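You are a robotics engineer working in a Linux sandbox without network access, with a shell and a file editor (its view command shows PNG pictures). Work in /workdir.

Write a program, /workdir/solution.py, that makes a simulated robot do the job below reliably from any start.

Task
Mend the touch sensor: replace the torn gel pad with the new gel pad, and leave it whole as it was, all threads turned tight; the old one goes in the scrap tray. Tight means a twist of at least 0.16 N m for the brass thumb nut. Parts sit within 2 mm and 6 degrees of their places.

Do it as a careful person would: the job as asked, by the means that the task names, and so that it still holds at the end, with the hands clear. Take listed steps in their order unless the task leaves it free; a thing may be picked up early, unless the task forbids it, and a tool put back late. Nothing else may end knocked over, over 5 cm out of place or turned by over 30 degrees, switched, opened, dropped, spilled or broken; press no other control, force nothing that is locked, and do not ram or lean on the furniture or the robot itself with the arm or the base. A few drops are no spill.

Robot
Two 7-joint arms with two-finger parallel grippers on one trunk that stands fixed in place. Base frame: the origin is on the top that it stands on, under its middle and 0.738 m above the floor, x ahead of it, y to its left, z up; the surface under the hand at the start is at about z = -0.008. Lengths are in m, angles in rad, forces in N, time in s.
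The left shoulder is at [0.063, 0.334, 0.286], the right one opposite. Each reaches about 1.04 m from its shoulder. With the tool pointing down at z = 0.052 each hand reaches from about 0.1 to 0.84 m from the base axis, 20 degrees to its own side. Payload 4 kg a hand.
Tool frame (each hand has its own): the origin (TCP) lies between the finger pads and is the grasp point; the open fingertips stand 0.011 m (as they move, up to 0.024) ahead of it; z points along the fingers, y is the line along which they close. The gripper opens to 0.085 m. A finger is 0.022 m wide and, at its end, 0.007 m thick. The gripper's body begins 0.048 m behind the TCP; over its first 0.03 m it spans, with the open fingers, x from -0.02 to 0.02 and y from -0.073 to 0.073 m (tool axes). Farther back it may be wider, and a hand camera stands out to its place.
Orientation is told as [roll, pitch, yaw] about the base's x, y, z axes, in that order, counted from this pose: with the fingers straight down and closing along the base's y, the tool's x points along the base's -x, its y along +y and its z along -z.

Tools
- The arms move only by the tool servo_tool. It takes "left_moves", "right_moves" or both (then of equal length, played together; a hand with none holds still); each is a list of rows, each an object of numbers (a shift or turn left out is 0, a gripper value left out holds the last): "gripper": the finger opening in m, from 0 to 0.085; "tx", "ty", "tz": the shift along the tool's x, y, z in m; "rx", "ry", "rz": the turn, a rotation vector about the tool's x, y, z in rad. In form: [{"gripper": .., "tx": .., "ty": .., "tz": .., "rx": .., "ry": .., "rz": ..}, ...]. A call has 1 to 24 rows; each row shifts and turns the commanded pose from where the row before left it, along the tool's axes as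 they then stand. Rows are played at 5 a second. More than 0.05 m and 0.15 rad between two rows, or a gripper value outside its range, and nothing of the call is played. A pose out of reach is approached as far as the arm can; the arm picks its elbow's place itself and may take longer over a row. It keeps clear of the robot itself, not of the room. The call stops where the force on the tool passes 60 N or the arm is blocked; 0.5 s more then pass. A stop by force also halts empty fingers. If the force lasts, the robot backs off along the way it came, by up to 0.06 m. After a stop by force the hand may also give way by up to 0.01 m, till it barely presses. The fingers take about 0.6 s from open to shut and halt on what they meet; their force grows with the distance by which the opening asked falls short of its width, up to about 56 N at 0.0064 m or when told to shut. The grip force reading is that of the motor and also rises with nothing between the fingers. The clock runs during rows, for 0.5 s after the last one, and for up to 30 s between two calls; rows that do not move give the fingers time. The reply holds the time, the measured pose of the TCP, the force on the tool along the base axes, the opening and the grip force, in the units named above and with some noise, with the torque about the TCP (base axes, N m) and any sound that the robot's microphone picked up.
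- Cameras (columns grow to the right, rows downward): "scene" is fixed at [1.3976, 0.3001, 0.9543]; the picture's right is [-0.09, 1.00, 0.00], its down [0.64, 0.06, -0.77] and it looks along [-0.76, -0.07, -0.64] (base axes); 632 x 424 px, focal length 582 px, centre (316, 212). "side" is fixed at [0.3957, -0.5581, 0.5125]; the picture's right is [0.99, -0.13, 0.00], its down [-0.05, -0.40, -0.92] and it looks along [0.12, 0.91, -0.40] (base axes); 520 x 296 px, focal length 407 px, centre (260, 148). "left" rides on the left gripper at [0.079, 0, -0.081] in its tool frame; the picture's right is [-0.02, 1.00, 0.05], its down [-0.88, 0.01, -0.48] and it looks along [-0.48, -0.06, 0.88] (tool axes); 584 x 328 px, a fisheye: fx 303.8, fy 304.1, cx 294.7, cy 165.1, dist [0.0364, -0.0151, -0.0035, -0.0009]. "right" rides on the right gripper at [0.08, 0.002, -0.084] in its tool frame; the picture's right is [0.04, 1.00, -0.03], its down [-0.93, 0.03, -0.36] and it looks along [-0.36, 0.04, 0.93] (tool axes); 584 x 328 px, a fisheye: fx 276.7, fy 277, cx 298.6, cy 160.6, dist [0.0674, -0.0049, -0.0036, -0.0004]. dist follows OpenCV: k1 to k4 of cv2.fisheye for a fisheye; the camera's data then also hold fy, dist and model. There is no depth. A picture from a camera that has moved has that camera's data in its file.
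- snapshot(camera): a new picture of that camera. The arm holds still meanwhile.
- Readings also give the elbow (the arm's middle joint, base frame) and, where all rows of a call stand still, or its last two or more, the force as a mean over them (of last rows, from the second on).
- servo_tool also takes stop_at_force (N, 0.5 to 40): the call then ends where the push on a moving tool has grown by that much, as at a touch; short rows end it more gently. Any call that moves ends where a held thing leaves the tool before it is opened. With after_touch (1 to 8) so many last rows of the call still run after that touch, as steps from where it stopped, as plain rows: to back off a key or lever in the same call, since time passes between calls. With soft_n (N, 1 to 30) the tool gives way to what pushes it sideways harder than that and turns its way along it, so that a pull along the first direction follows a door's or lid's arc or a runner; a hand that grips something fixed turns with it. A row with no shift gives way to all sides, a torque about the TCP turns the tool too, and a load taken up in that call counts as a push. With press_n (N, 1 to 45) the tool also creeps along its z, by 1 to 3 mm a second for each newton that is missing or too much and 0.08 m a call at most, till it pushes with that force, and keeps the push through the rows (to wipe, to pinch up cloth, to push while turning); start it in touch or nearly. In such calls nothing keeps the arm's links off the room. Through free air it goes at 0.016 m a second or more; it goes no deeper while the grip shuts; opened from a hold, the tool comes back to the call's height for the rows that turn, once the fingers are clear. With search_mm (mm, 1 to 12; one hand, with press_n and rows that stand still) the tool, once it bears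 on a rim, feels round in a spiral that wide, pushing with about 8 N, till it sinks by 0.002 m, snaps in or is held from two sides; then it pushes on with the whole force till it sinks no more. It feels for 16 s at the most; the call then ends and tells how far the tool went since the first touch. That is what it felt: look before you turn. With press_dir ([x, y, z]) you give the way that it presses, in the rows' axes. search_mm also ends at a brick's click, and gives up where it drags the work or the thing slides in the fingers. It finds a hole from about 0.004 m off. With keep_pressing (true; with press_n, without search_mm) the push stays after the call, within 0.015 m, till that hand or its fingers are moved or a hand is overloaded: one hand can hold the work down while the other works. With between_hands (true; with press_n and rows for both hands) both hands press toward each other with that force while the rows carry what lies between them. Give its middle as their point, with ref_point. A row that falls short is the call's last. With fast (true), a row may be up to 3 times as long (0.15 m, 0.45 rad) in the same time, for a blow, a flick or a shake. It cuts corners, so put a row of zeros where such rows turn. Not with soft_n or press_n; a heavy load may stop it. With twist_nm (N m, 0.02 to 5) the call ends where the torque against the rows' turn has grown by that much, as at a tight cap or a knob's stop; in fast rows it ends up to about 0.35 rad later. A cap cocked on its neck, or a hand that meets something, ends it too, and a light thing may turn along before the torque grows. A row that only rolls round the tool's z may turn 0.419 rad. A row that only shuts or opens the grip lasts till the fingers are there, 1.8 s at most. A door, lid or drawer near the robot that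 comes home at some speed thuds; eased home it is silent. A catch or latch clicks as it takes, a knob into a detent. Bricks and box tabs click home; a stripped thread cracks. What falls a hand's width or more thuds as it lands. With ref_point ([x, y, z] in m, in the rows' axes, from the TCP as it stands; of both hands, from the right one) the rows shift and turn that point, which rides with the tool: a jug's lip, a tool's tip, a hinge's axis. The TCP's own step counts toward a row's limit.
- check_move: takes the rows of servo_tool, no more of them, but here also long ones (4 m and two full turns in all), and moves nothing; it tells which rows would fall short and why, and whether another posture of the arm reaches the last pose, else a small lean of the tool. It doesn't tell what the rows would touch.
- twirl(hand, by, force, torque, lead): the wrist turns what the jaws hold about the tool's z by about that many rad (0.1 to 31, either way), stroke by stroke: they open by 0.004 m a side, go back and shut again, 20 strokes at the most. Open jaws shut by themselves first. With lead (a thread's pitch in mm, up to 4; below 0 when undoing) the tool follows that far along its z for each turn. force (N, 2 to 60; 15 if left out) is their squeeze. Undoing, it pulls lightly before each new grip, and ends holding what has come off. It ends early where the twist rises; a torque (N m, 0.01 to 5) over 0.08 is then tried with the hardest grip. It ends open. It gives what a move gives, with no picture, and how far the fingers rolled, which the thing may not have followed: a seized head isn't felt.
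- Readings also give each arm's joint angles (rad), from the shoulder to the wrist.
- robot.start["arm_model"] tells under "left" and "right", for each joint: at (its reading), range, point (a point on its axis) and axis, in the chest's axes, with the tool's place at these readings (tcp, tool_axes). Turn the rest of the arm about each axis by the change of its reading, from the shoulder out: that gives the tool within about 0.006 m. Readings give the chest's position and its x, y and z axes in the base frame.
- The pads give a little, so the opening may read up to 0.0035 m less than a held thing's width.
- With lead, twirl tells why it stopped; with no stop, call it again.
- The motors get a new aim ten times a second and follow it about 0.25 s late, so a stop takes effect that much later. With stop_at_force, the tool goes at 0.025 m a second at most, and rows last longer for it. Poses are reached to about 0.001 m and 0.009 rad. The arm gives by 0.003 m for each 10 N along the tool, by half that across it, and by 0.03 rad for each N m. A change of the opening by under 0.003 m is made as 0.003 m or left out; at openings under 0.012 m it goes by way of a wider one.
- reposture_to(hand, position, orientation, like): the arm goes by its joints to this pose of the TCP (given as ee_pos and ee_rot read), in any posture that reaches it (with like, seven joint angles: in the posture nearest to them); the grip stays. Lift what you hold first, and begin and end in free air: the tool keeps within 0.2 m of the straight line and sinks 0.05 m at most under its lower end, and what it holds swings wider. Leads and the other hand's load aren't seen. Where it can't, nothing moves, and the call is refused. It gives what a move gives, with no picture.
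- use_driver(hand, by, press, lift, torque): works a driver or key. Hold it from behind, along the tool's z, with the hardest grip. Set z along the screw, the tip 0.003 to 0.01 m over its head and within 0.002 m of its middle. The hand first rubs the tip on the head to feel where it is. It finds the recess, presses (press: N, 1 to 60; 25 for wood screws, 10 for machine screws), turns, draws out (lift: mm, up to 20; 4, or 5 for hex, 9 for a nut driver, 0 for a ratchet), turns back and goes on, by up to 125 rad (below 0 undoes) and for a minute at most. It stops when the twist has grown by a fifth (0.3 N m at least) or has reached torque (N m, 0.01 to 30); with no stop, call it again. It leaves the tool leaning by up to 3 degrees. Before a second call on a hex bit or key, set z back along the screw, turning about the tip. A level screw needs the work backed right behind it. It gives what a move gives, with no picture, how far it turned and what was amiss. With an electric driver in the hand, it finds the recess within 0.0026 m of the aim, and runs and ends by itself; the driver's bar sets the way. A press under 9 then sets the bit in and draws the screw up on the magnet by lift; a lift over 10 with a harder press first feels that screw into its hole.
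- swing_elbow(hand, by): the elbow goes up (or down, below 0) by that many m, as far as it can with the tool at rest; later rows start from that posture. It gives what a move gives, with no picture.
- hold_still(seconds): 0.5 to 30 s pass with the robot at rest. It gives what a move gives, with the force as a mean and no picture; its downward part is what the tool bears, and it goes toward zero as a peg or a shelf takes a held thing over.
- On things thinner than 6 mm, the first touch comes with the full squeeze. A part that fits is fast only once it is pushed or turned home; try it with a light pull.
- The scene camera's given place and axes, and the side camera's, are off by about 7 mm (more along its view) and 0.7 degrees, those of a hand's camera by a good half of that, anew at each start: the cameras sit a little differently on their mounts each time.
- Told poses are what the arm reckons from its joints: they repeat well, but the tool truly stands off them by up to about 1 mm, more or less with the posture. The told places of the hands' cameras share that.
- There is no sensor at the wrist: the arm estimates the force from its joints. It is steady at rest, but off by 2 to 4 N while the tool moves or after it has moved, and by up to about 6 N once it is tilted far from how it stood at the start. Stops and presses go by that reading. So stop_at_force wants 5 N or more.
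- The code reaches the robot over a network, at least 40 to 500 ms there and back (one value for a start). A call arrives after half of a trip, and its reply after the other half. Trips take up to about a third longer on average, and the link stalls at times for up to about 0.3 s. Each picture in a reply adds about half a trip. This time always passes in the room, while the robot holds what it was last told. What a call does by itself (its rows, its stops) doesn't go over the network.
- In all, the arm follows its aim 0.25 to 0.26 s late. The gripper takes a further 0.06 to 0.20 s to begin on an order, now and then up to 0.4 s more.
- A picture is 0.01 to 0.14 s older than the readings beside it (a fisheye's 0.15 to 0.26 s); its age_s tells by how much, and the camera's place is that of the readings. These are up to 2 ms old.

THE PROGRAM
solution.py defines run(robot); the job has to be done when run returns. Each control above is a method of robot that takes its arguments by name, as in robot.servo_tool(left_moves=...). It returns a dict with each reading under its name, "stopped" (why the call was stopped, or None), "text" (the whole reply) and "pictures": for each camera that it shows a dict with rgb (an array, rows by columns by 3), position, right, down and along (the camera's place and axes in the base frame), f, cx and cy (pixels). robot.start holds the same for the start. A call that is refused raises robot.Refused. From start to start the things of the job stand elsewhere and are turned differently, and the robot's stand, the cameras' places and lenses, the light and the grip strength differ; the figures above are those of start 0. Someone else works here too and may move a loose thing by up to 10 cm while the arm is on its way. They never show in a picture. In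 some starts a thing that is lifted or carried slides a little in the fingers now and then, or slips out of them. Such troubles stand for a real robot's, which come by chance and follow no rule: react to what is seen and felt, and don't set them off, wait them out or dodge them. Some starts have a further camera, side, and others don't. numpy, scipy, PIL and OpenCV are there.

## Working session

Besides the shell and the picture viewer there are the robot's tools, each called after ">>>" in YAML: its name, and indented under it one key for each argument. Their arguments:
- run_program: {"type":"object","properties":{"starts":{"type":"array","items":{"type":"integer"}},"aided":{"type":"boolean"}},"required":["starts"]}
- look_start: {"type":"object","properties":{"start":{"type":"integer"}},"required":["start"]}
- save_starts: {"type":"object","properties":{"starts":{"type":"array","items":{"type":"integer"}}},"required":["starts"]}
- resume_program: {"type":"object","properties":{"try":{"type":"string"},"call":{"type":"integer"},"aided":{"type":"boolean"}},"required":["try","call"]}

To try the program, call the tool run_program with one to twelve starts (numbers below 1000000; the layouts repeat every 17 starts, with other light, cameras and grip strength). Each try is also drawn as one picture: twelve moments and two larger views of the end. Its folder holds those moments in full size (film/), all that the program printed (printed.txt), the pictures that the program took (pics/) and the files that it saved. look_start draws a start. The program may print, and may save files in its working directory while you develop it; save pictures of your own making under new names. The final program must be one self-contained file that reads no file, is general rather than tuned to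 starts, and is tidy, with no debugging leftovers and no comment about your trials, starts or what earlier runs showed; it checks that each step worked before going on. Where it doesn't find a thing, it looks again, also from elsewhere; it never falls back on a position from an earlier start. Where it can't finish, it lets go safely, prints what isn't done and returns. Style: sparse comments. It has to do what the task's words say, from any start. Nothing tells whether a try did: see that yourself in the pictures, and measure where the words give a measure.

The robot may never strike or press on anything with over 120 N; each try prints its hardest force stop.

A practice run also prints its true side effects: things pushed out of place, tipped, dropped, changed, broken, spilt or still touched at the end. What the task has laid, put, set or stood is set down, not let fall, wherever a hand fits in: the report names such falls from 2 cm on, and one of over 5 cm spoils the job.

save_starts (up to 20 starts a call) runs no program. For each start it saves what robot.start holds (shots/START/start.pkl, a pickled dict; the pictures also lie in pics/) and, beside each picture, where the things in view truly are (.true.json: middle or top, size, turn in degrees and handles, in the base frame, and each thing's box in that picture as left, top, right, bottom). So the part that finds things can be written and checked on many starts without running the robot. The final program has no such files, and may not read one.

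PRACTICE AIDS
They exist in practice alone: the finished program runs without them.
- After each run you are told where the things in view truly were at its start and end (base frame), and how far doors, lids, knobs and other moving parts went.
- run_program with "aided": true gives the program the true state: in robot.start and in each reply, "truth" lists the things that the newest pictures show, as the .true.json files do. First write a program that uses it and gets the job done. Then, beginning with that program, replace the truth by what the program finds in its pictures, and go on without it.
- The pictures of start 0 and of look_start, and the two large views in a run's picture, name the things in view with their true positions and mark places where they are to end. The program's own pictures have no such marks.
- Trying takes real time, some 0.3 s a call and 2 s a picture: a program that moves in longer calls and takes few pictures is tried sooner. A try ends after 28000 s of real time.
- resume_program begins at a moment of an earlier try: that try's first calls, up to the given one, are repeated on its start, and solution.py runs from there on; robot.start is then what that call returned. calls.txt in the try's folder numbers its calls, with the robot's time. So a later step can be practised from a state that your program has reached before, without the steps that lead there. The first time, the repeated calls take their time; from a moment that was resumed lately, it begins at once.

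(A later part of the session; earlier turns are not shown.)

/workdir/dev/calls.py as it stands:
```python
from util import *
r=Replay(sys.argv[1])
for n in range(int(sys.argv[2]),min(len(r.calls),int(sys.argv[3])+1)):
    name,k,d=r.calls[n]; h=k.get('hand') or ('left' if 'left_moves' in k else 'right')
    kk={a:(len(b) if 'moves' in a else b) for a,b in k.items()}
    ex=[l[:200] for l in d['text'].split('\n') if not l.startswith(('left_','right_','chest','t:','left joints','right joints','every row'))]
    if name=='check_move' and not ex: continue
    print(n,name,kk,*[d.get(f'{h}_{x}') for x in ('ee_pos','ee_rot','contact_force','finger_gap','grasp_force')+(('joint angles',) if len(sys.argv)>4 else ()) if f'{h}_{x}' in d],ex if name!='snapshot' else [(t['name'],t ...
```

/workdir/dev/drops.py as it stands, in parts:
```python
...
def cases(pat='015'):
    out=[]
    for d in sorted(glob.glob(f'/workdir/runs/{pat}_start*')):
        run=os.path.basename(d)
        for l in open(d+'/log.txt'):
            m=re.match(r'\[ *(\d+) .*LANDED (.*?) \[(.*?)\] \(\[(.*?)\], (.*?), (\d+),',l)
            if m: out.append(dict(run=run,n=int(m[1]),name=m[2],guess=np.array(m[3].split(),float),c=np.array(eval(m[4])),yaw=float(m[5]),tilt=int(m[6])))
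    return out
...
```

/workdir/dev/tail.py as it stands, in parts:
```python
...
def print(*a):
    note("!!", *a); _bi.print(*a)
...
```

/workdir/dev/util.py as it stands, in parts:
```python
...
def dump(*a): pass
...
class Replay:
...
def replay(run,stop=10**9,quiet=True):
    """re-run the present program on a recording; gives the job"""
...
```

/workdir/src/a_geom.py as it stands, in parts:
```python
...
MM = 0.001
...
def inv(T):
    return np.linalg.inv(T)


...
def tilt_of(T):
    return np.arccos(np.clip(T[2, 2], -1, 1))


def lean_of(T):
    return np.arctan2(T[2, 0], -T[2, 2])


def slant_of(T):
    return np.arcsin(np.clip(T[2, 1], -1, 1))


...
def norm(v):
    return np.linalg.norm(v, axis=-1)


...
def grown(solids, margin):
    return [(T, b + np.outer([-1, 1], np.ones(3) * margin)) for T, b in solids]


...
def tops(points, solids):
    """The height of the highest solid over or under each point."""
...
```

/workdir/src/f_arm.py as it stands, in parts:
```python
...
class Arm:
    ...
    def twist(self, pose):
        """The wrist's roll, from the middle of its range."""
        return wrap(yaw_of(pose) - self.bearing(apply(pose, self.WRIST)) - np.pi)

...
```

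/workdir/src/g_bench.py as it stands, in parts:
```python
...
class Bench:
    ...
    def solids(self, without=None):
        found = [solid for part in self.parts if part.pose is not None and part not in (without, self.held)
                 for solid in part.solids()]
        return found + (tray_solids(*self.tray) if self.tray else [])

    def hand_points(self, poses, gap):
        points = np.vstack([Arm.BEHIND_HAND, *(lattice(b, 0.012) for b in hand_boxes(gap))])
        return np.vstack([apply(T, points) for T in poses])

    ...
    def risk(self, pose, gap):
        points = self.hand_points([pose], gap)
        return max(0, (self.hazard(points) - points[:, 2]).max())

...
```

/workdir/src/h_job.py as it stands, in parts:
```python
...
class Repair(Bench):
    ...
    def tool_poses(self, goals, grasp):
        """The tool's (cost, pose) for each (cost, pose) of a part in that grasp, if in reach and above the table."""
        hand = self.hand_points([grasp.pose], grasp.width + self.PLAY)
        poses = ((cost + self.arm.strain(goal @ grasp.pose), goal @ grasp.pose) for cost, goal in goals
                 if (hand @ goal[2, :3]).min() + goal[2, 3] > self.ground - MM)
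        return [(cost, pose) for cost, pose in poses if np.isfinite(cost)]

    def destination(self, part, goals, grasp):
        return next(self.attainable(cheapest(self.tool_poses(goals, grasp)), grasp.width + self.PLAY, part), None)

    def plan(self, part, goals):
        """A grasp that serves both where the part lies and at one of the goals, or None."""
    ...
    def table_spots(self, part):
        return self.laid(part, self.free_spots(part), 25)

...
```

```bash
cd /workdir && grep -n -A200 "bring first" runs/019_start130/log.txt | cut -c1-190 | head -90
```

```text
28:[ 89  165.7] === bring first thumb nut put_aside
29-[ 95  172.1] inspect first thumb nut [0.94 0.92 0.89] [ 0.3628 -0.4765  0.0694] [ 0.  -0.   0.7] 0.0000
30-[ 98  252.4]    twirl {'by': -31.0, 'lead': -1.0, 'force': 30} [ 0.363  -0.4762  0.1017] 0.0313  : -16.58
31-[100  303.2]    twirl {'by': -31.0, 'lead': -1.0, 'force': 30} [ 0.3627 -0.4762  0.1054] 0.0208 it has come off its thread and is still held : -9.425
32-[101  304.4]    grip 0.0208 96.5000 0.0211 [-0.3 -0.2 -6.6] twist -0.1000 0.0000 0.0000 [ 0.  0. 26.]
33-[102  308.1]    pull 29.9000  : [-2.0, -0.5, -0.9] | rig
34-[106  317.4]    HEARD : thud | stopped in row 14 (right hand): t
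35-[106  317.4] !! first thumb nut: stopped in row 14 (right hand): the held thing left the tool; the commanded pose is now the measured one
36-[112  325.9]    likeliest 1 first thumb nut [((0.95), ([ 0.3776, -0.5936, -0.0018]), 7), ((0.95), ([ 0.3776, -0.5933, -0.0014]), 10), ((0.94), ([ 0.3775, -0.5937, -0.0013]), 8)]
37-[116  331.3]    likeliest 2 first thumb nut [((0.87), ([ 0.3783, -0.5955,  0.0059]), 178), ((0.87), ([ 0.3783, -0.5955,  0.0059]), 178), ((0.82), ([ 0.3783, -0.5948,  0.004 ]), 7)]
38-[116  331.3]    confirm first thumb nut [ 0.3782 -0.5956  0.0123] [ -3.1605 180.    ]
39-[122  343.7]    grip 0.0208 93.9000 0.0211 [ 0.2 -0.2 -0.7] twist 0.1000 -0.2600 -0.0000 [ -6.   0. -12.]
40-[128  358.1]    touch at -0.0000 [-0.3 -0.5]
41-[133  363.3]    likeliest 1 first thumb nut [((0.88), ([ 0.3959, -0.3596,  0.0023]), 2), ((0.88), ([ 0.3959, -0.3596,  0.0023]), 2), ((0.87), ([ 0.3959, -0.3596,  0.0023]), 2)]
42-[137  369.1]    likeliest 2 first thumb nut [((0.82), ([ 0.396 , -0.36  ,  0.0062]), 178), ((0.8), ([ 0.3961, -0.3599,  0.0064]), 178), ((0.8), ([ 0.3961, -0.3599,  0.0064]), 178)]
43-[137  369.1]    confirm first thumb nut [ 0.3959 -0.36    0.0123] [  2.3739 180.    ]
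44-[144  383.0]    grip 0.0211 95.6000 0.0211 [-0.1  0.  -0.8] twist -0.3100 -0.2600 0.0000 [ -6.   0. -12.]
45-[149  392.5]    touch at -0.0000 [ 0.1 -0.5]
46-[154  397.7]    likeliest 1 first thumb nut [((0.85), ([ 0.3936, -0.3575,  0.0018]), 17), ((0.84), ([ 0.3955, -0.3586,  0.004 ]), 176), ((0.83), ([ 0.3958, -0.3591,  0.0023]), 1)]
47-[158  403.5]    likeliest 2 first thumb nut [((0.82), ([ 0.3955, -0.3593,  0.0054]), 177), ((0.81), ([ 0.3955, -0.3593,  0.0055]), 177), ((0.81), ([ 0.3955, -0.3593,  0.0055]), 177)]
48-[158  403.5]    confirm first thumb nut [ 0.3956 -0.3593  0.0123] [ -3.6977 180.    ]
49-[164  415.5]    grip 0.0208 95.4000 0.0211 [-0.3 -0.1 -0.5] twist -0.1900 -0.2600 0.0000 [ -6.   0. -12.]
50-[169  424.9]    touch at 0.2000 [-0.1  0. ]
51-[174  430.1]    likeliest 1 first thumb nut [((0.86), ([ 0.3958, -0.3589,  0.0027]), 3), ((0.85), ([ 0.3957, -0.359 ,  0.0026]), 2), ((0.85), ([ 0.3957, -0.359 ,  0.0026]), 2)]
52-[178  436.0]    likeliest 2 first thumb nut [((0.84), ([ 0.3956, -0.3593,  0.0055]), 178), ((0.83), ([ 0.3956, -0.3593,  0.0055]), 178), ((0.83), ([ 0.3956, -0.3593,  0.0055]), 178)]
53-[178  436.0]    confirm first thumb nut [ 0.3956 -0.3594  0.0123] [-16.1874 180.    ]
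54-[185  450.0]    grip 0.0205 95.0000 0.0211 [ 0.5  0.  -0.9] twist -0.3700 -0.2600 0.0000 [ -6.   0. -12.]
55-[190  459.2]    touch at 0.1000 [ 0.1 -0.4]
56-[195  464.4]    likeliest 1 first thumb nut [((0.87), ([ 0.3963, -0.3595,  0.0012]), 1), ((0.87), ([ 0.3963, -0.3594,  0.0012]), 1), ((0.86), ([ 0.3959, -0.3591,  0.0032]), 177)]
57-[199  470.0]    likeliest 2 first thumb nut [((0.83), ([ 0.3963, -0.3598,  0.0056]), 178), ((0.83), ([ 0.3963, -0.3598,  0.0056]), 178), ((0.82), ([ 0.3963, -0.3598,  0.0056]), 178)]
58-[199  470.0]    confirm first thumb nut [ 0.3963 -0.3598  0.0123] [ -0.9683 180.    ]
59-[206  484.1]    grip 0.0208 86.4000 0.0211 [ 0.3  0.2 -0.8] twist -0.3600 -0.2600 -0.0000 [ -6.   0. -12.]
60-[211  493.5]    touch at 0.0000 [ 0.3 -0.2]
61-[216  498.5]    likeliest 1 first thumb nut [((0.85), ([ 0.3963, -0.3595,  0.0052]), 177), ((0.85), ([ 0.3963, -0.3595,  0.0054]), 178), ((0.83), ([ 0.3966, -0.3596,  0.0031]), 1)]
62-[220  504.3]    likeliest 2 first thumb nut [((0.84), ([ 0.3963, -0.3597,  0.0058]), 178), ((0.83), ([ 0.3964, -0.3597,  0.0058]), 178), ((0.83), ([ 0.3964, -0.3597,  0.0058]), 178)]
63-[220  504.3]    confirm first thumb nut [ 0.3963 -0.3596  0.0123] [ 12.8618 180.    ]
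64-[226  516.5]    grip 0.0208 88.6000 0.0211 [-0.  -0.2 -0.8] twist -0.1700 -0.2600 0.0000 [ -6.   0. -12.]
65-[231  524.3] !! first thumb nut: stopped in row 8 (right hand): the held thing left the tool; the commanded pose is now the measured one
66-[236  530.3]    likeliest 1 first thumb nut [((0.89), ([ 0.3976, -0.3585,  0.0029]), 1), ((0.87), ([ 0.3976, -0.3583,  0.0026]), 0), ((0.87), ([ 0.3976, -0.3583,  0.0026]), 0)]
67-[240  536.1]    likeliest 2 first thumb nut [((0.81), ([ 0.3975, -0.3586,  0.0064]), 178), ((0.81), ([ 0.3975, -0.3586,  0.0064]), 178), ((0.74), ([ 0.3976, -0.3587,  0.0034]), 2)]
68-[240  536.1]    confirm first thumb nut [ 0.3973 -0.3587  0.0123] [-178.8284  180.    ]
69-[247  550.3]    grip 0.0208 91.0000 0.0211 [ 0.1  0.8 -0.8] twist -0.3300 -0.2600 -0.0000 [  6.   0. -12.]
70-[252  559.6]    touch at -0.1000 [ 0.3 -0.7]
71-[257  564.8]    likeliest 1 first thumb nut [((0.87), ([ 0.3961, -0.3589,  0.0016]), 1), ((0.86), ([ 0.3961, -0.3589,  0.0015]), 2), ((0.86), ([ 0.3961, -0.3589,  0.0014]), 1)]
72-[261  570.6]    likeliest 2 first thumb nut [((0.84), ([ 0.3963, -0.3595,  0.006 ]), 178), ((0.84), ([ 0.3963, -0.3595,  0.006 ]), 178), ((0.83), ([ 0.3963, -0.3595,  0.0061]), 178)]
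73-[261  570.6]    confirm first thumb nut [ 0.3962 -0.3595  0.0123] [-175.835  180.   ]
74-[268  584.3]    grip 0.0208 95.3000 0.0211 [ 0.3 -0.2 -0.6] twist -0.2900 -0.2600 -0.0000 [  6.   0. -12.]
75-[273  593.5]    touch at -0.0000 [0.2 0.3]
76-[278  599.1]    likeliest 1 first thumb nut [((0.85), ([ 0.3955, -0.3584,  0.0041]), 177), ((0.84), ([ 0.3955, -0.3583,  0.0039]), 177), ((0.84), ([ 0.3959, -0.3588,  0.0023]), 2)]
77-[282  604.9]    likeliest 2 first thumb nut [((0.83), ([ 0.396 , -0.3589,  0.006 ]), 178), ((0.83), ([ 0.396 , -0.3589,  0.006 ]), 178), ((0.82), ([ 0.396, -0.359,  0.006]), 178)]
78-[282  604.9]    confirm first thumb nut [ 0.3959 -0.359   0.0123] [178.6709 180.    ]
79-[289  618.8]    grip 0.0205 95.0000 0.0211 [ 0.1  0.2 -1. ] twist -0.3700 -0.2600 -0.0000 [  6.   0. -12.]
80-[294  627.9]    touch at -0.3000 [ 0.1 -0. ]
81-[299  633.1]    likeliest 1 first thumb nut [((0.85), ([ 0.3957, -0.3587,  0.0035]), 177), ((0.85), ([ 0.3948, -0.3573,  0.0028]), 17), ((0.85), ([ 0.3958, -0.3588,  0.0013]), 1)]
82-[303  639.0]    likeliest 2 first thumb nut [((0.85), ([ 0.3962, -0.3592,  0.0056]), 178), ((0.85), ([ 0.3962, -0.3592,  0.0056]), 178), ((0.84), ([ 0.3962, -0.3592,  0.0055]), 178)]
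83-[303  639.0]    confirm first thumb nut [ 0.3962 -0.3593  0.0123] [178.9082 180.    ]
84-[310  653.2]    grip 0.0208 88.8000 0.0211 [ 0.3  0.  -0.7] twist -0.3600 -0.2600 -0.0000 [  6.   0. -12.]
85-[315  662.6]    touch at -0.0000 [ 0.4 -0.3]
86-[320  667.6]    likeliest 1 first thumb nut [((0.87), ([ 0.3961, -0.3591,  0.0015]), 2), ((0.87), ([ 0.3961, -0.3592,  0.0017]), 2), ((0.87), ([ 0.3962, -0.3592,  0.0016]), 1)]
87-[324  673.5]    likeliest 2 first thumb nut [((0.82), ([ 0.3964, -0.3596,  0.0061]), 178), ((0.82), ([ 0.3964, -0.3596,  0.0061]), 178), ((0.81), ([ 0.3963, -0.3596,  0.0061]), 178)]
88-[324  673.5]    confirm first thumb nut [ 0.3963 -0.3596  0.0123] [179.1179 180.    ]
89-[331  687.5]    grip 0.0205 83.6000 0.0211 [-0.6  0.1 -0.8] twist -0.3600 -0.2600 0.0000 [  6.   0. -12.]
90-[336  696.8]    touch at -0.3000 [-0.  0.]
91-[341  701.8]    likeliest 1 first thumb nut [((0.87), ([ 0.3959, -0.3586,  0.0047]), 177), ((0.85), ([ 0.3958, -0.3586,  0.0045]), 177), ((0.85), ([ 0.3962, -0.3588,  0.0025]), 1)]
92-[345  707.7]    likeliest 2 first thumb nut [((0.83), ([ 0.3959, -0.359 ,  0.0058]), 178), ((0.83), ([ 0.3959, -0.359 ,  0.0058]), 178), ((0.83), ([ 0.3959, -0.359 ,  0.0059]), 178)]
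93-[345  707.7]    confirm first thumb nut [ 0.3958 -0.3591  0.0123] [152.3846 180.    ]
94-[352  722.3]    grip 0.0208 95.2000 0.0211 [-0.4 -0.2 -0.6] twist -0.3200 -0.2600 0.0000 [  6.   0. -12.]
95-[357  731.7]    touch at -0.0000 [-0.4 -0.1]
96-[362  736.8]    likeliest 1 first thumb nut [((0.87), ([ 0.3959, -0.3587,  0.0023]), 2), ((0.87), ([ 0.3959, -0.3586,  0.0023]), 2), ((0.87), ([ 0.3959, -0.3586,  0.0023]), 2)]
97-[366  742.3]    likeliest 2 first thumb nut [((0.8), ([ 0.3956, -0.359 ,  0.0055]), 178), ((0.8), ([ 0.3956, -0.359 ,  0.0055]), 178), ((0.79), ([ 0.3956, -0.359 ,  0.0056]), 178)]
98-[366  742.3]    confirm first thumb nut [ 0.3957 -0.359   0.0123] [-174.8774  180.    ]
99-[373  756.8]    grip 0.0208 93.2000 0.0211 [ 0.4  0.  -0.9] twist -0.2800 -0.2600 -0.0000 [  6.   0. -12.]
100-[378  767.0]    touch at -0.0000 [0.8 0.8]
101-[380  769.9] !! Stopped: the first thumb nut could not be brought to its place. Not done: take off the first thumb nut; take off the second thumb nut; take off the clamp plate; take off 
```

```bash
cd /workdir && grep -n -A12 "bring dust" runs/019_start146/log.txt | cut -c1-190; cd dev; python3 calls.py 019_start146 58 72 | cut -c1-260
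```

```text
18:[ 57  114.4] === bring dust hood put_aside
19-[ 64  127.1] inspect dust hood [0.99 0.96 0.93] [0.5752 0.4148 0.0464] [ 0.1 -0.1  0. ] 0.0000
20-[ 67  132.8]    grip 0.0172 41.5000 0.0171 [-0.6 -0.1  0.2] twist 0.7400 0.0000 0.0000 [ 0.  0. 79.]
21-[ 68  136.6]    HEARD : pop
22-[ 68  136.6]    pull 29.9000  : [2.0, 0.3, -1.3] | left_
23-[ 70  139.4]    HEARD : thud, thud | stopped in row 6 (left hand
24-[ 70  139.4] !! dust hood: stopped in row 6 (left hand): the held thing left the tool; the commanded pose is now the measured one
25-[ 71  140.9]    HEARD : thud
26-[ 76  148.4]    likeliest 1 dust hood []
27-[ 79  153.5]    likeliest 1 dust hood []
28-[ 84  162.8]    likeliest 1 dust hood [((0.31), ([0.5754, 0.4151, 0.0828]), 6)]
29-[ 88  171.0]    likeliest 1 dust hood []
30-[ 93  181.9]    likeliest 1 dust hood [((0.4), ([0.5726, 0.4196, 0.0645]), 1)]
61 servo_tool {'left_moves': 16} [0.5753, 0.4151, 0.1842] [-0.005, 0.0, -2.236] [3.1, -0.4, 1.9] 0.0472 0.0 []
62 swing_elbow {'hand': 'left', 'by': 0.3} [0.5755, 0.4149, 0.185] [-0.003, 0.002, -2.237] [1.7, -0.5, 0.1] 0.0472 0.1 ['left hand out of reach, approached as far as the arm can: row 1']
63 servo_tool {'left_moves': 4} [0.5754, 0.4149, 0.1848] [-0.003, 0.002, -2.237] [1.6, -0.5, 0.0] 0.0472 0.2 []
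64 snapshot {'camera': 'left'} [('new gel pad', [0.527, 0.596, 0.008], 78.0, 0), ('dust hood', [0.575, 0.415, 0.083], 52.0, 0)]
65 servo_tool {'left_moves': 4} [0.5746, 0.4153, 0.1649] [0.002, -0.005, -2.238] [1.1, -1.5, 1.3] 0.0312 0.1 []
66 servo_tool {'left_moves': 8, 'stop_at_force': 7} [0.5753, 0.4148, 0.1248] [0.002, -0.005, -2.238] [-0.1, 0.1, 2.4] 0.0312 0.0 []
67 servo_tool {'left_moves': 3} [0.5748, 0.4144, 0.1249] [0.002, -0.005, -2.238] [-2.4, 0.3, 2.4] 0.0172 41.5 []
68 servo_tool {'left_moves': 16} [0.5748, 0.4152, 0.1548] [0.002, -0.005, -2.238] [2.0, 0.3, -1.3] 0.0172 40.7 ['heard: pop']
70 servo_tool {'left_moves': 8} [0.6654, 0.3229, 0.1638] [-0.002, 0.005, -2.237] [2.9, 1.1, 0.1] 0.0068 0.0 ['heard: thud, thud', 'stopped in row 6 (left hand): the held thing left the tool; the commanded pose is now the measured one']
71 servo_tool {'left_moves': 3} [0.6654, 0.3228, 0.1636] [-0.004, 0.004, -2.236] [1.1, 0.6, -1.1] 0.0208 0.1 ['heard: thud']
72 servo_tool {'left_moves': 4} [0.6648, 0.3228, 0.2042] [-0.002, 0.005, -2.236] [1.9, -0.3, -0.1] 0.0208 0.0 []
```

View /workdir/runs/019_start146/film.png

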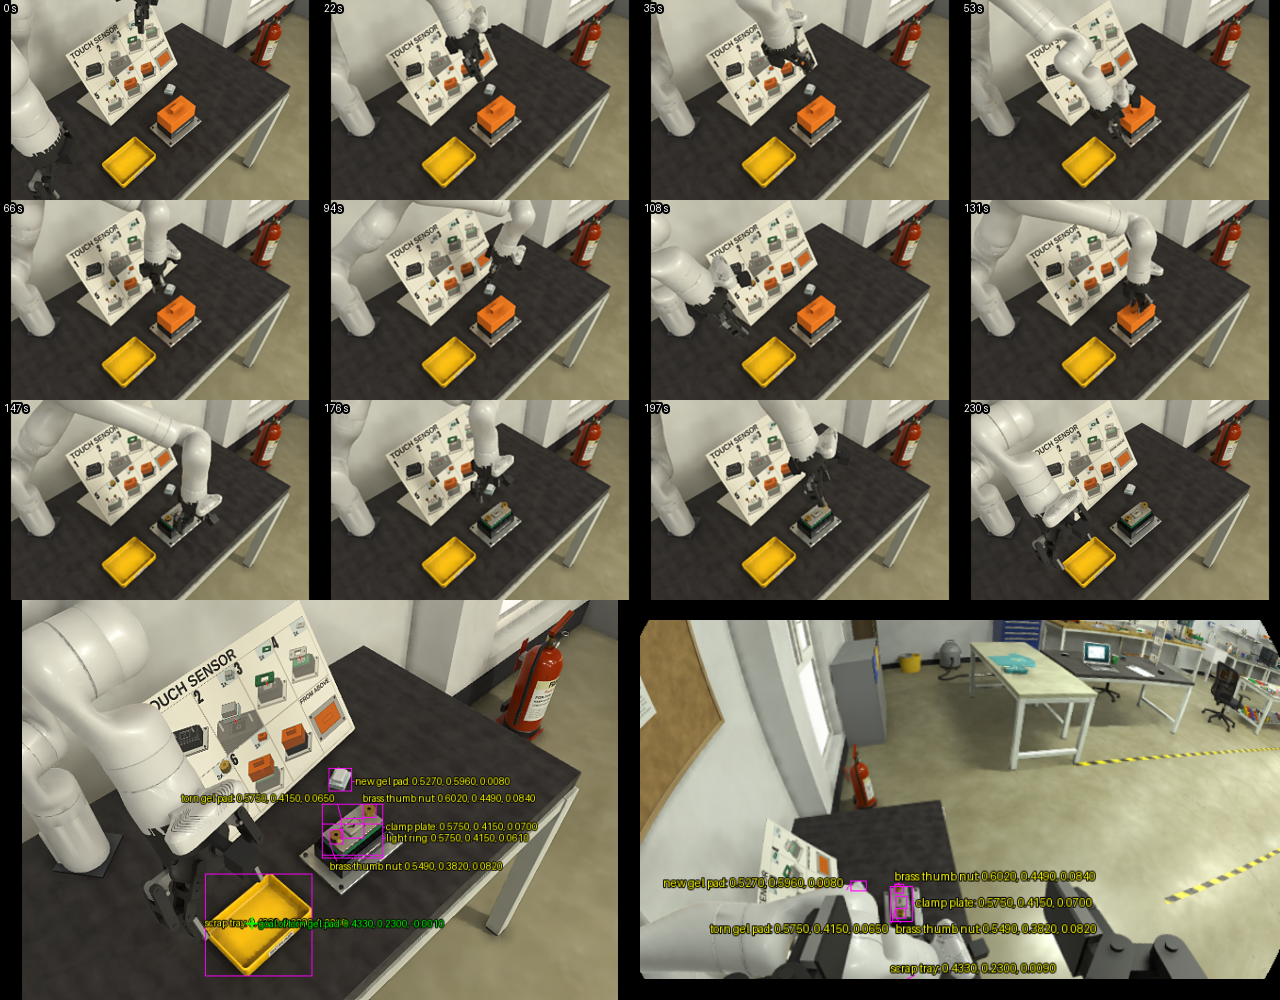

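```bash
cd /workdir/dev && cat > /tmp/j.py <<'EOF'
import sys; sys.path.insert(0,'/workdir/dev')
from util import *
for dd in sorted(glob.glob('/workdir/runs/01[6-9]_start*')):
    if not os.path.exists(dd+'/rec.pkl'): continue
    r=Replay(os.path.basename(dd)); last=None
    for n,(name,k,d) in enumerate(r.calls):
        if 'left the tool' in (d.get('stopped') or ''):
            key=[a for a in k if 'moves' in a][0]; h=key[:-6]
            print(os.path.basename(dd),n,d['stopped'][:18],last[h+'_ee_pos'],'->',d[h+'_ee_pos'],'dt',round(d['t']-last['t'],1),[l for l in d['text'].split('\n') if 'heard' in l],{a:b for a,b in k.items() if a!=key})
            print('    ',[(round(np.hypot(x.get('tx',0),x.get('ty',0))/MM),round(-x.get('tz',0)/MM),round(x.get('rz',0),2)) for x in k[key]])
        if 'left_ee_pos' in d: last=d
EOF
python3 /tmp/j.py; python3 calls.py 019_start130 111 117 | grep snap | cut -c1-400;  python3 calls.py 019_start130 132 138 | grep snap | cut -c1-400; ls ../runs/019_start146/film
```

```text
018_start136 166 stopped in row 15  [0.4974, 0.2076, 0.1093] -> [0.3263, 0.0233, 0.1166] dt 4.3 [] {}
     [(0, 6, 0.0), (18, 0, 0.09), (18, 0, 0.09), (18, 0, 0.1), (18, 0, 0.1), (18, 0, 0.1), (18, 0, 0.1), (18, 0, 0.1), (18, 0, 0.1), (18, 0, 0.1), (18, 0, 0.1), (18, 0, 0.1), (18, 0, 0.1), (18, 0, 0.1), (18, 0, 0.1)]
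018_start138 154 stopped in row 8 ( [0.1623, -0.0053, 0.1148] -> [0.3851, -0.1222, 0.1211] dt 3.0 [] {}
     [(0, 6, 0.0), (36, 0, -0.03), (36, 0, -0.02), (36, 0, -0.01), (36, 0, -0.0), (36, 0, 0.0), (36, 0, 0.01), (36, 0, 0.01)]
019_start130 106 stopped in row 14  [0.3703, -0.5219, 0.1298] -> [0.3782, -0.5643, 0.1245] dt 3.1 ['heard: thud'] {}
     [(2, 0, 0.09), (2, 0, 0.09), (2, 0, 0.09), (3, 0, 0.13), (3, 0, 0.13), (3, 0, 0.13), (3, 0, 0.13), (4, 0, 0.13), (4, 0, 0.13), (4, 0, 0.13), (4, 0, 0.13), (4, 0, 0.13), (4, 0, 0.13), (4, 0, 0.13), (4, 0, 0.13), (4, 0, 0.13), (4, 0, 0.13)]
019_start130 231 stopped in row 8 ( [0.4006, -0.3625, 0.0499] -> [0.4006, -0.3629, 0.0372] dt 1.8 [] {'stop_at_force': 7}
     [(1, -2, -0.0), (1, -2, -0.0), (1, -2, -0.0), (1, -2, -0.0), (1, -2, -0.0), (1, -2, -0.0), (1, -2, -0.0), (1, -2, -0.0), (1, -2, -0.0), (1, -2, -0.0), (1, -2, -0.0), (1, -2, -0.0), (1, -2, -0.0), (1, -2, -0.0), (1, -2, -0.0), (1, -2, -0.0), (1, -2, -0.0), (1, -2, -0.0), (1, -2, -0.0)]
019_start139 176 stopped in row 8 ( [0.3197, 0.0149, 0.0394] -> [0.3188, 0.0146, 0.025] dt 2.1 [] {'stop_at_force': 7}
     [(0, -2, 0.0), (0, -2, 0.0), (0, -2, 0.0), (0, -2, 0.0), (0, -2, 0.0), (0, -2, 0.0), (0, -2, 0.0), (0, -2, 0.0), (0, -2, 0.0), (0, -2, 0.0), (0, -2, 0.0), (0, -2, 0.0), (0, -2, 0.0), (0, -2, 0.0), (0, -2, 0.0), (0, -2, 0.0), (0, -2, 0.0), (0, -2, 0.0), (0, -2, 0.0)]
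019_start146 70 stopped in row 6 ( [0.5748, 0.4152, 0.1548] -> [0.6654, 0.3229, 0.1638] dt 2.8 ['heard: thud, thud'] {}
     [(0, 34, 0.0), (32, 0, 0.0), (32, 0, 0.0), (32, 0, -0.0), (32, 0, -0.0), (0, -36, 0.0), (0, 0, 0.0), (0, 0, 0.0)]
112 snapshot {'camera': 'right'} []
116 snapshot {'camera': 'right'} []
133 snapshot {'camera': 'right'} [('new gel pad', [0.274, -0.577, 0.01], 60.0, 0), ('light ring', [0.336, -0.449, 0.056], -46.0, 0), ('clamp plate', [0.336, -0.449, 0.065], -46.0, 0), ('brass thumb nut', [0.31, -0.421, 0.076], -46.0, 0), ('brass thumb nut', [0.396, -0.36, 0.006], -148.0, 180), ('dust hood', [0.487, -0.555, 0.031], -47.0, 0), ('torn gel pad', [0.336, -0.449, 0.061], -46.0, 0)]
137 snapshot {'camera': 'right'} [('new gel pad', [0.274, -0.577, 0.01], 60.0, 0), ('light ring', [0.336, -0.449, 0.056], -46.0, 0), ('clamp plate', [0.336, -0.449, 0.065], -46.0, 0), ('brass thumb nut', [0.31, -0.421, 0.076], -46.0, 0), ('brass thumb nut', [0.396, -0.36, 0.006], -148.0, 180), ('dust hood', [0.487, -0.555, 0.031], -47.0, 0), ('torn gel pad', [0.336, -0.449, 0.061], -46.0, 0)]
00_0s.png
01_22s.png
02_35s.png
03_53s.png
04_66s.png
05_94s.png
06_108s.png
07_131s.png
08_147s.png
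09_176s.png
10_197s.png
11_230s.png
```

```bash
cd /workdir/dev && cat > /tmp/j.py <<'EOF'
import sys; sys.path.insert(0,'/workdir/dev')
from util import *
job=replay('019_start130',116)
part=job.nuts[0]; print(np.degrees(tilt_of(part.pose)), job.ground, part.scale)
job.arm.can_follow=lambda p:True
goals=job.table_spots(part); t=time.time(); g=job.plan(part,goals); print(time.time()-t,g.cost,g.width)
T=job.tool_poses(goals,g); T.sort(key=lambda x:x[0])
for c,p in T[:8]:
    pts=job.hand_points([p],g.width+job.PLAY)
    print(round(c,1),round(np.degrees(tilt_of(p@inv(g.pose)))),round(lean_of(p),2),round(slant_of(p),2),round(job.arm.twist(p),2),p[:3,3],job.risk(p,g.width+job.PLAY),pts[:,2].min()-job.ground, (tops(pts,grown(job.solids(part),(3*MM,3*MM,0)))-pts[:,2]).max())
print(len(T),sum(tilt_of(p@inv(g.pose))<2.5 for c,p in T))
d=job.destination(part,goals,g); print(np.degrees(tilt_of(d@inv(g.pose))))
pickle.dump(job.table,open('/tmp/table130.pkl','wb')) if 0 else 0
EOF
python3 /tmp/j.py; cat t10.py
```

```text
first thumb nut: stopped in row 14 (right hand): the held thing left the tool; the commanded pose is now the measured one
replay ended 117 check_move
180.0 -0.0020977382359291426 0.9569020399743415
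1.3612382411956787 0.30172816264785046 0.021051844879435514
52.3 106 1.03 0.0 2.08 [ 0.3692 -0.5954  0.0205] 0.17527316159094763 0.0002001994962145745 -0.0013541371276173837
52.4 106 1.03 0.0 2.07 [ 0.3692 -0.5804  0.0205] 0.15765043231214515 0.0002001994962145745 -0.006504097797577137
52.6 106 1.03 0.0 -2.23 [ 0.3966 -0.3422  0.0205] 0.1758882146286377 0.0002001994962145745 -0.9981024612602855
52.7 106 1.03 0.0 -2.28 [ 0.3816 -0.3272  0.0205] 0.1758882146286377 0.0002001994962145745 -0.9981024612602855
52.7 106 1.03 0.0 -2.27 [ 0.3933 -0.5724  0.0205] 0.1101005344690823 0.00020019949621457103 0.025299670621374393
52.7 106 1.03 0.0 2.3 [ 0.3808 -0.3605  0.0205] 0 0.0002001994962145745 0.05569453480075478
52.7 106 1.03 0.0 2.3 [ 0.3958 -0.3755  0.0205] 0 0.0002001994962145745 0.049493797651013346
52.8 106 1.03 0.0 -2.26 [ 0.3966 -0.3272  0.0205] 0.18124332387046813 0.0002001994962145745 -0.9981024612602855
117 17
179.99999914622634
# offline: confirm + plan on the recorded drops
from t8 import *
last=None
for c in cases():
    if not(re.search(sys.argv[1],c['name']) and eval(sys.argv[2])) or c['c'][2]<-0.1: continue
    if c['run']!=last: job,views=prepared(c['run']); last=c['run']
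    part=update(job,views,c['n'],c); near=[views[n] for n in sorted(views) if n>c['n']][:2]
    QUIET[0]=True; job.looks=lambda *a:near; job.arm.can_follow=lambda p:True
    if not job.confirm(part,level(c['c']-part.middle)): print(c['run'][-3:],c['name'],c['tilt'],'not confirmed'); continue
    e=apply(part.pose,part.middle)-c['c']; out=f"{c['run'][-3:]} {c['name']} {c['tilt']} err {norm(e)/MM:.1f} sc {min(agreement(v,part,part.pose,job.solids(part)) for v in near):.2f} z {(c['c'][2]-job.ground)/MM:.0f} d {apart(part.pose,job.base.pose):.2f}"
    for k in range(3):
        t0=time.time(); goals=job.table_spots(part); g=job.plan(part,goals)
        if g is None: out+=f' | tilt {np.degrees(tilt_of(part.pose)):.0f} NO GRASP'; break
        A=part.pose@g.pose; B=job.destination(part,goals,g)
        out+=f' | tilt {np.degrees(tilt_of(part.pose)):.0f} w{g.width/MM:.0f} lean {lean_of(A):.2f} sl {slant_of(A):.2f} -> {lean_of(B):.2f} {slant_of(B):.2f} tw {job.arm.twist(B):.1f} ({time.time()-t0:.0f}s)'
        part.pose=B@inv(g.pose); out+=f' => {np.degrees(tilt_of(part.pose)):.0f}'
        if not part.toppled: break
    print(out,flush=True)
```

```bash
cd /workdir/dev && cat drops.py | head -30; cat > /tmp/j.py <<'EOF'
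import sys; sys.path.insert(0,'/workdir/dev')
from drops import *
from collections import defaultdict
D=defaultdict(list)
for c in cases(): D[c['name'].split()[-1]].append((round(norm((c['c']-c['guess'])[:2])*100),c['tilt'],round(c['c'][2]*100)))
for k,v in D.items(): print(k,v)
EOF
python3 /tmp/j.py; python3 tables.py 019 2>&1 | tail -3; cat tables.py
```

```text
from util import *
import re
def cases(pat='015'):
    out=[]
    for d in sorted(glob.glob(f'/workdir/runs/{pat}_start*')):
        run=os.path.basename(d)
        for l in open(d+'/log.txt'):
            m=re.match(r'\[ *(\d+) .*LANDED (.*?) \[(.*?)\] \(\[(.*?)\], (.*?), (\d+),',l)
            if m: out.append(dict(run=run,n=int(m[1]),name=m[2],guess=np.array(m[3].split(),float),c=np.array(eval(m[4])),yaw=float(m[5]),tilt=int(m[6])))
    return out
if __name__=='__main__':
    ims=[]; cache={}
    for c in cases():
        if re.search(sys.argv[1],c['name']) and eval(sys.argv[2]):
            if c['run'] not in cache: cache={c['run']:recorded(c['run'])}
            job,views,T=cache[c['run']]
            ns=[n for n in views if n>c['n']][:2]
            for n in ns:
                v=views[n]; p=v.project(c['c']).astype(int); r=int(sys.argv[3])
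                im=cv2.getRectSubPix(v.rgb.astype(np.uint8),(2*r,2*r),tuple(map(float,p)))
                im=cv2.resize(im,(300,300),interpolation=cv2.INTER_CUBIC); cv2.putText(im,f"{c['run'][-3:]} {c['tilt']}",(4,18),0,0.6,(0,255,255),2); ims.append(im)
    tile(ims,6)
nut [(8, 90, 0), (20, 90, 1), (12, 0, 0), (1, 0, 1), (1, 0, 8), (8, 180, 0), (9, 180, 0), (10, 90, 0), (12, 90, 1), (1, 0, 8), (1, 0, 0), (5, 180, 0), (1, 0, 8), (0, 0, 8), (9, 0, 0), (19, 0, 0)]
plate [(12, 180, 0), (4, 11, 0), (6, 0, 0), (0, 0, 0), (10, 168, 0), (3, 0, 0), (5, 11, 1), (8, 57, 2), (0, 0, 6), (4, 0, 0)]
ring [(6, 14, 0), (8, 167, 1), (3, 0, 0), (2, 0, 8), (5, 0, 0), (8, 36, 3), (0, 0, 6), (8, 0, 0), (12, 174, 1)]
pad [(18, 0, 1), (3, 0, 1), (13, 111, 1), (1, 0, 6), (0, 0, 6), (0, 0, 1), (18, 0, 0), (5, 0, 0), (5, 0, 7), (0, 0, 1), (0, 0, 6), (0, 0, 1), (3, 180, 0), (9, 132, 1), (8, 90, 2), (5, 180, 1)]
hood [(3, 0, 3), (5, 53, 7), (22, 144, 3), (9, 165, 2), (13, 7, 4), (99, 90, -70), (57, 144, -70), (8, 39, 6)]
from util import *
ims=[]
for d in sorted(glob.glob(f'/workdir/runs/{sys.argv[1]}*'),key=lambda s:int(s.split('start')[1])):
    if not os.path.exists(d+'/table.png'): continue
    r=Replay(os.path.basename(d)); T={}
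    for name,k,x in r.calls[:60]:
        for t in x.get('truth') or []:
            if 'centre' in t: T.setdefault(t['name'],t)
    im=np.array(Image.open(d+'/table.png')); im=cv2.resize(im,None,fx=2,fy=2,interpolation=cv2.INTER_NEAREST); c=np.array(T['dust hood']['centre']); t=T['leaflet']
    P=apply(level(t['centre'],np.radians(t['yaw'])),np.array([[1,1,0],[1,-1,0],[-1,-1,0],[-1,1,0]])*np.array(t['size'])/2)
    q=(P-c)[:,:2]/0.005*2*[1,-1]+len(im)/2
    cv2.polylines(im,[q.astype(np.int32)],True,(255,0,0),1); im=np.ascontiguousarray(im[40:-90,40:-90]); cv2.putText(im,d.split('start')[1],(4,18),0,0.6,(0,255,0),2); ims.append(im)
tile(ims,4)
```

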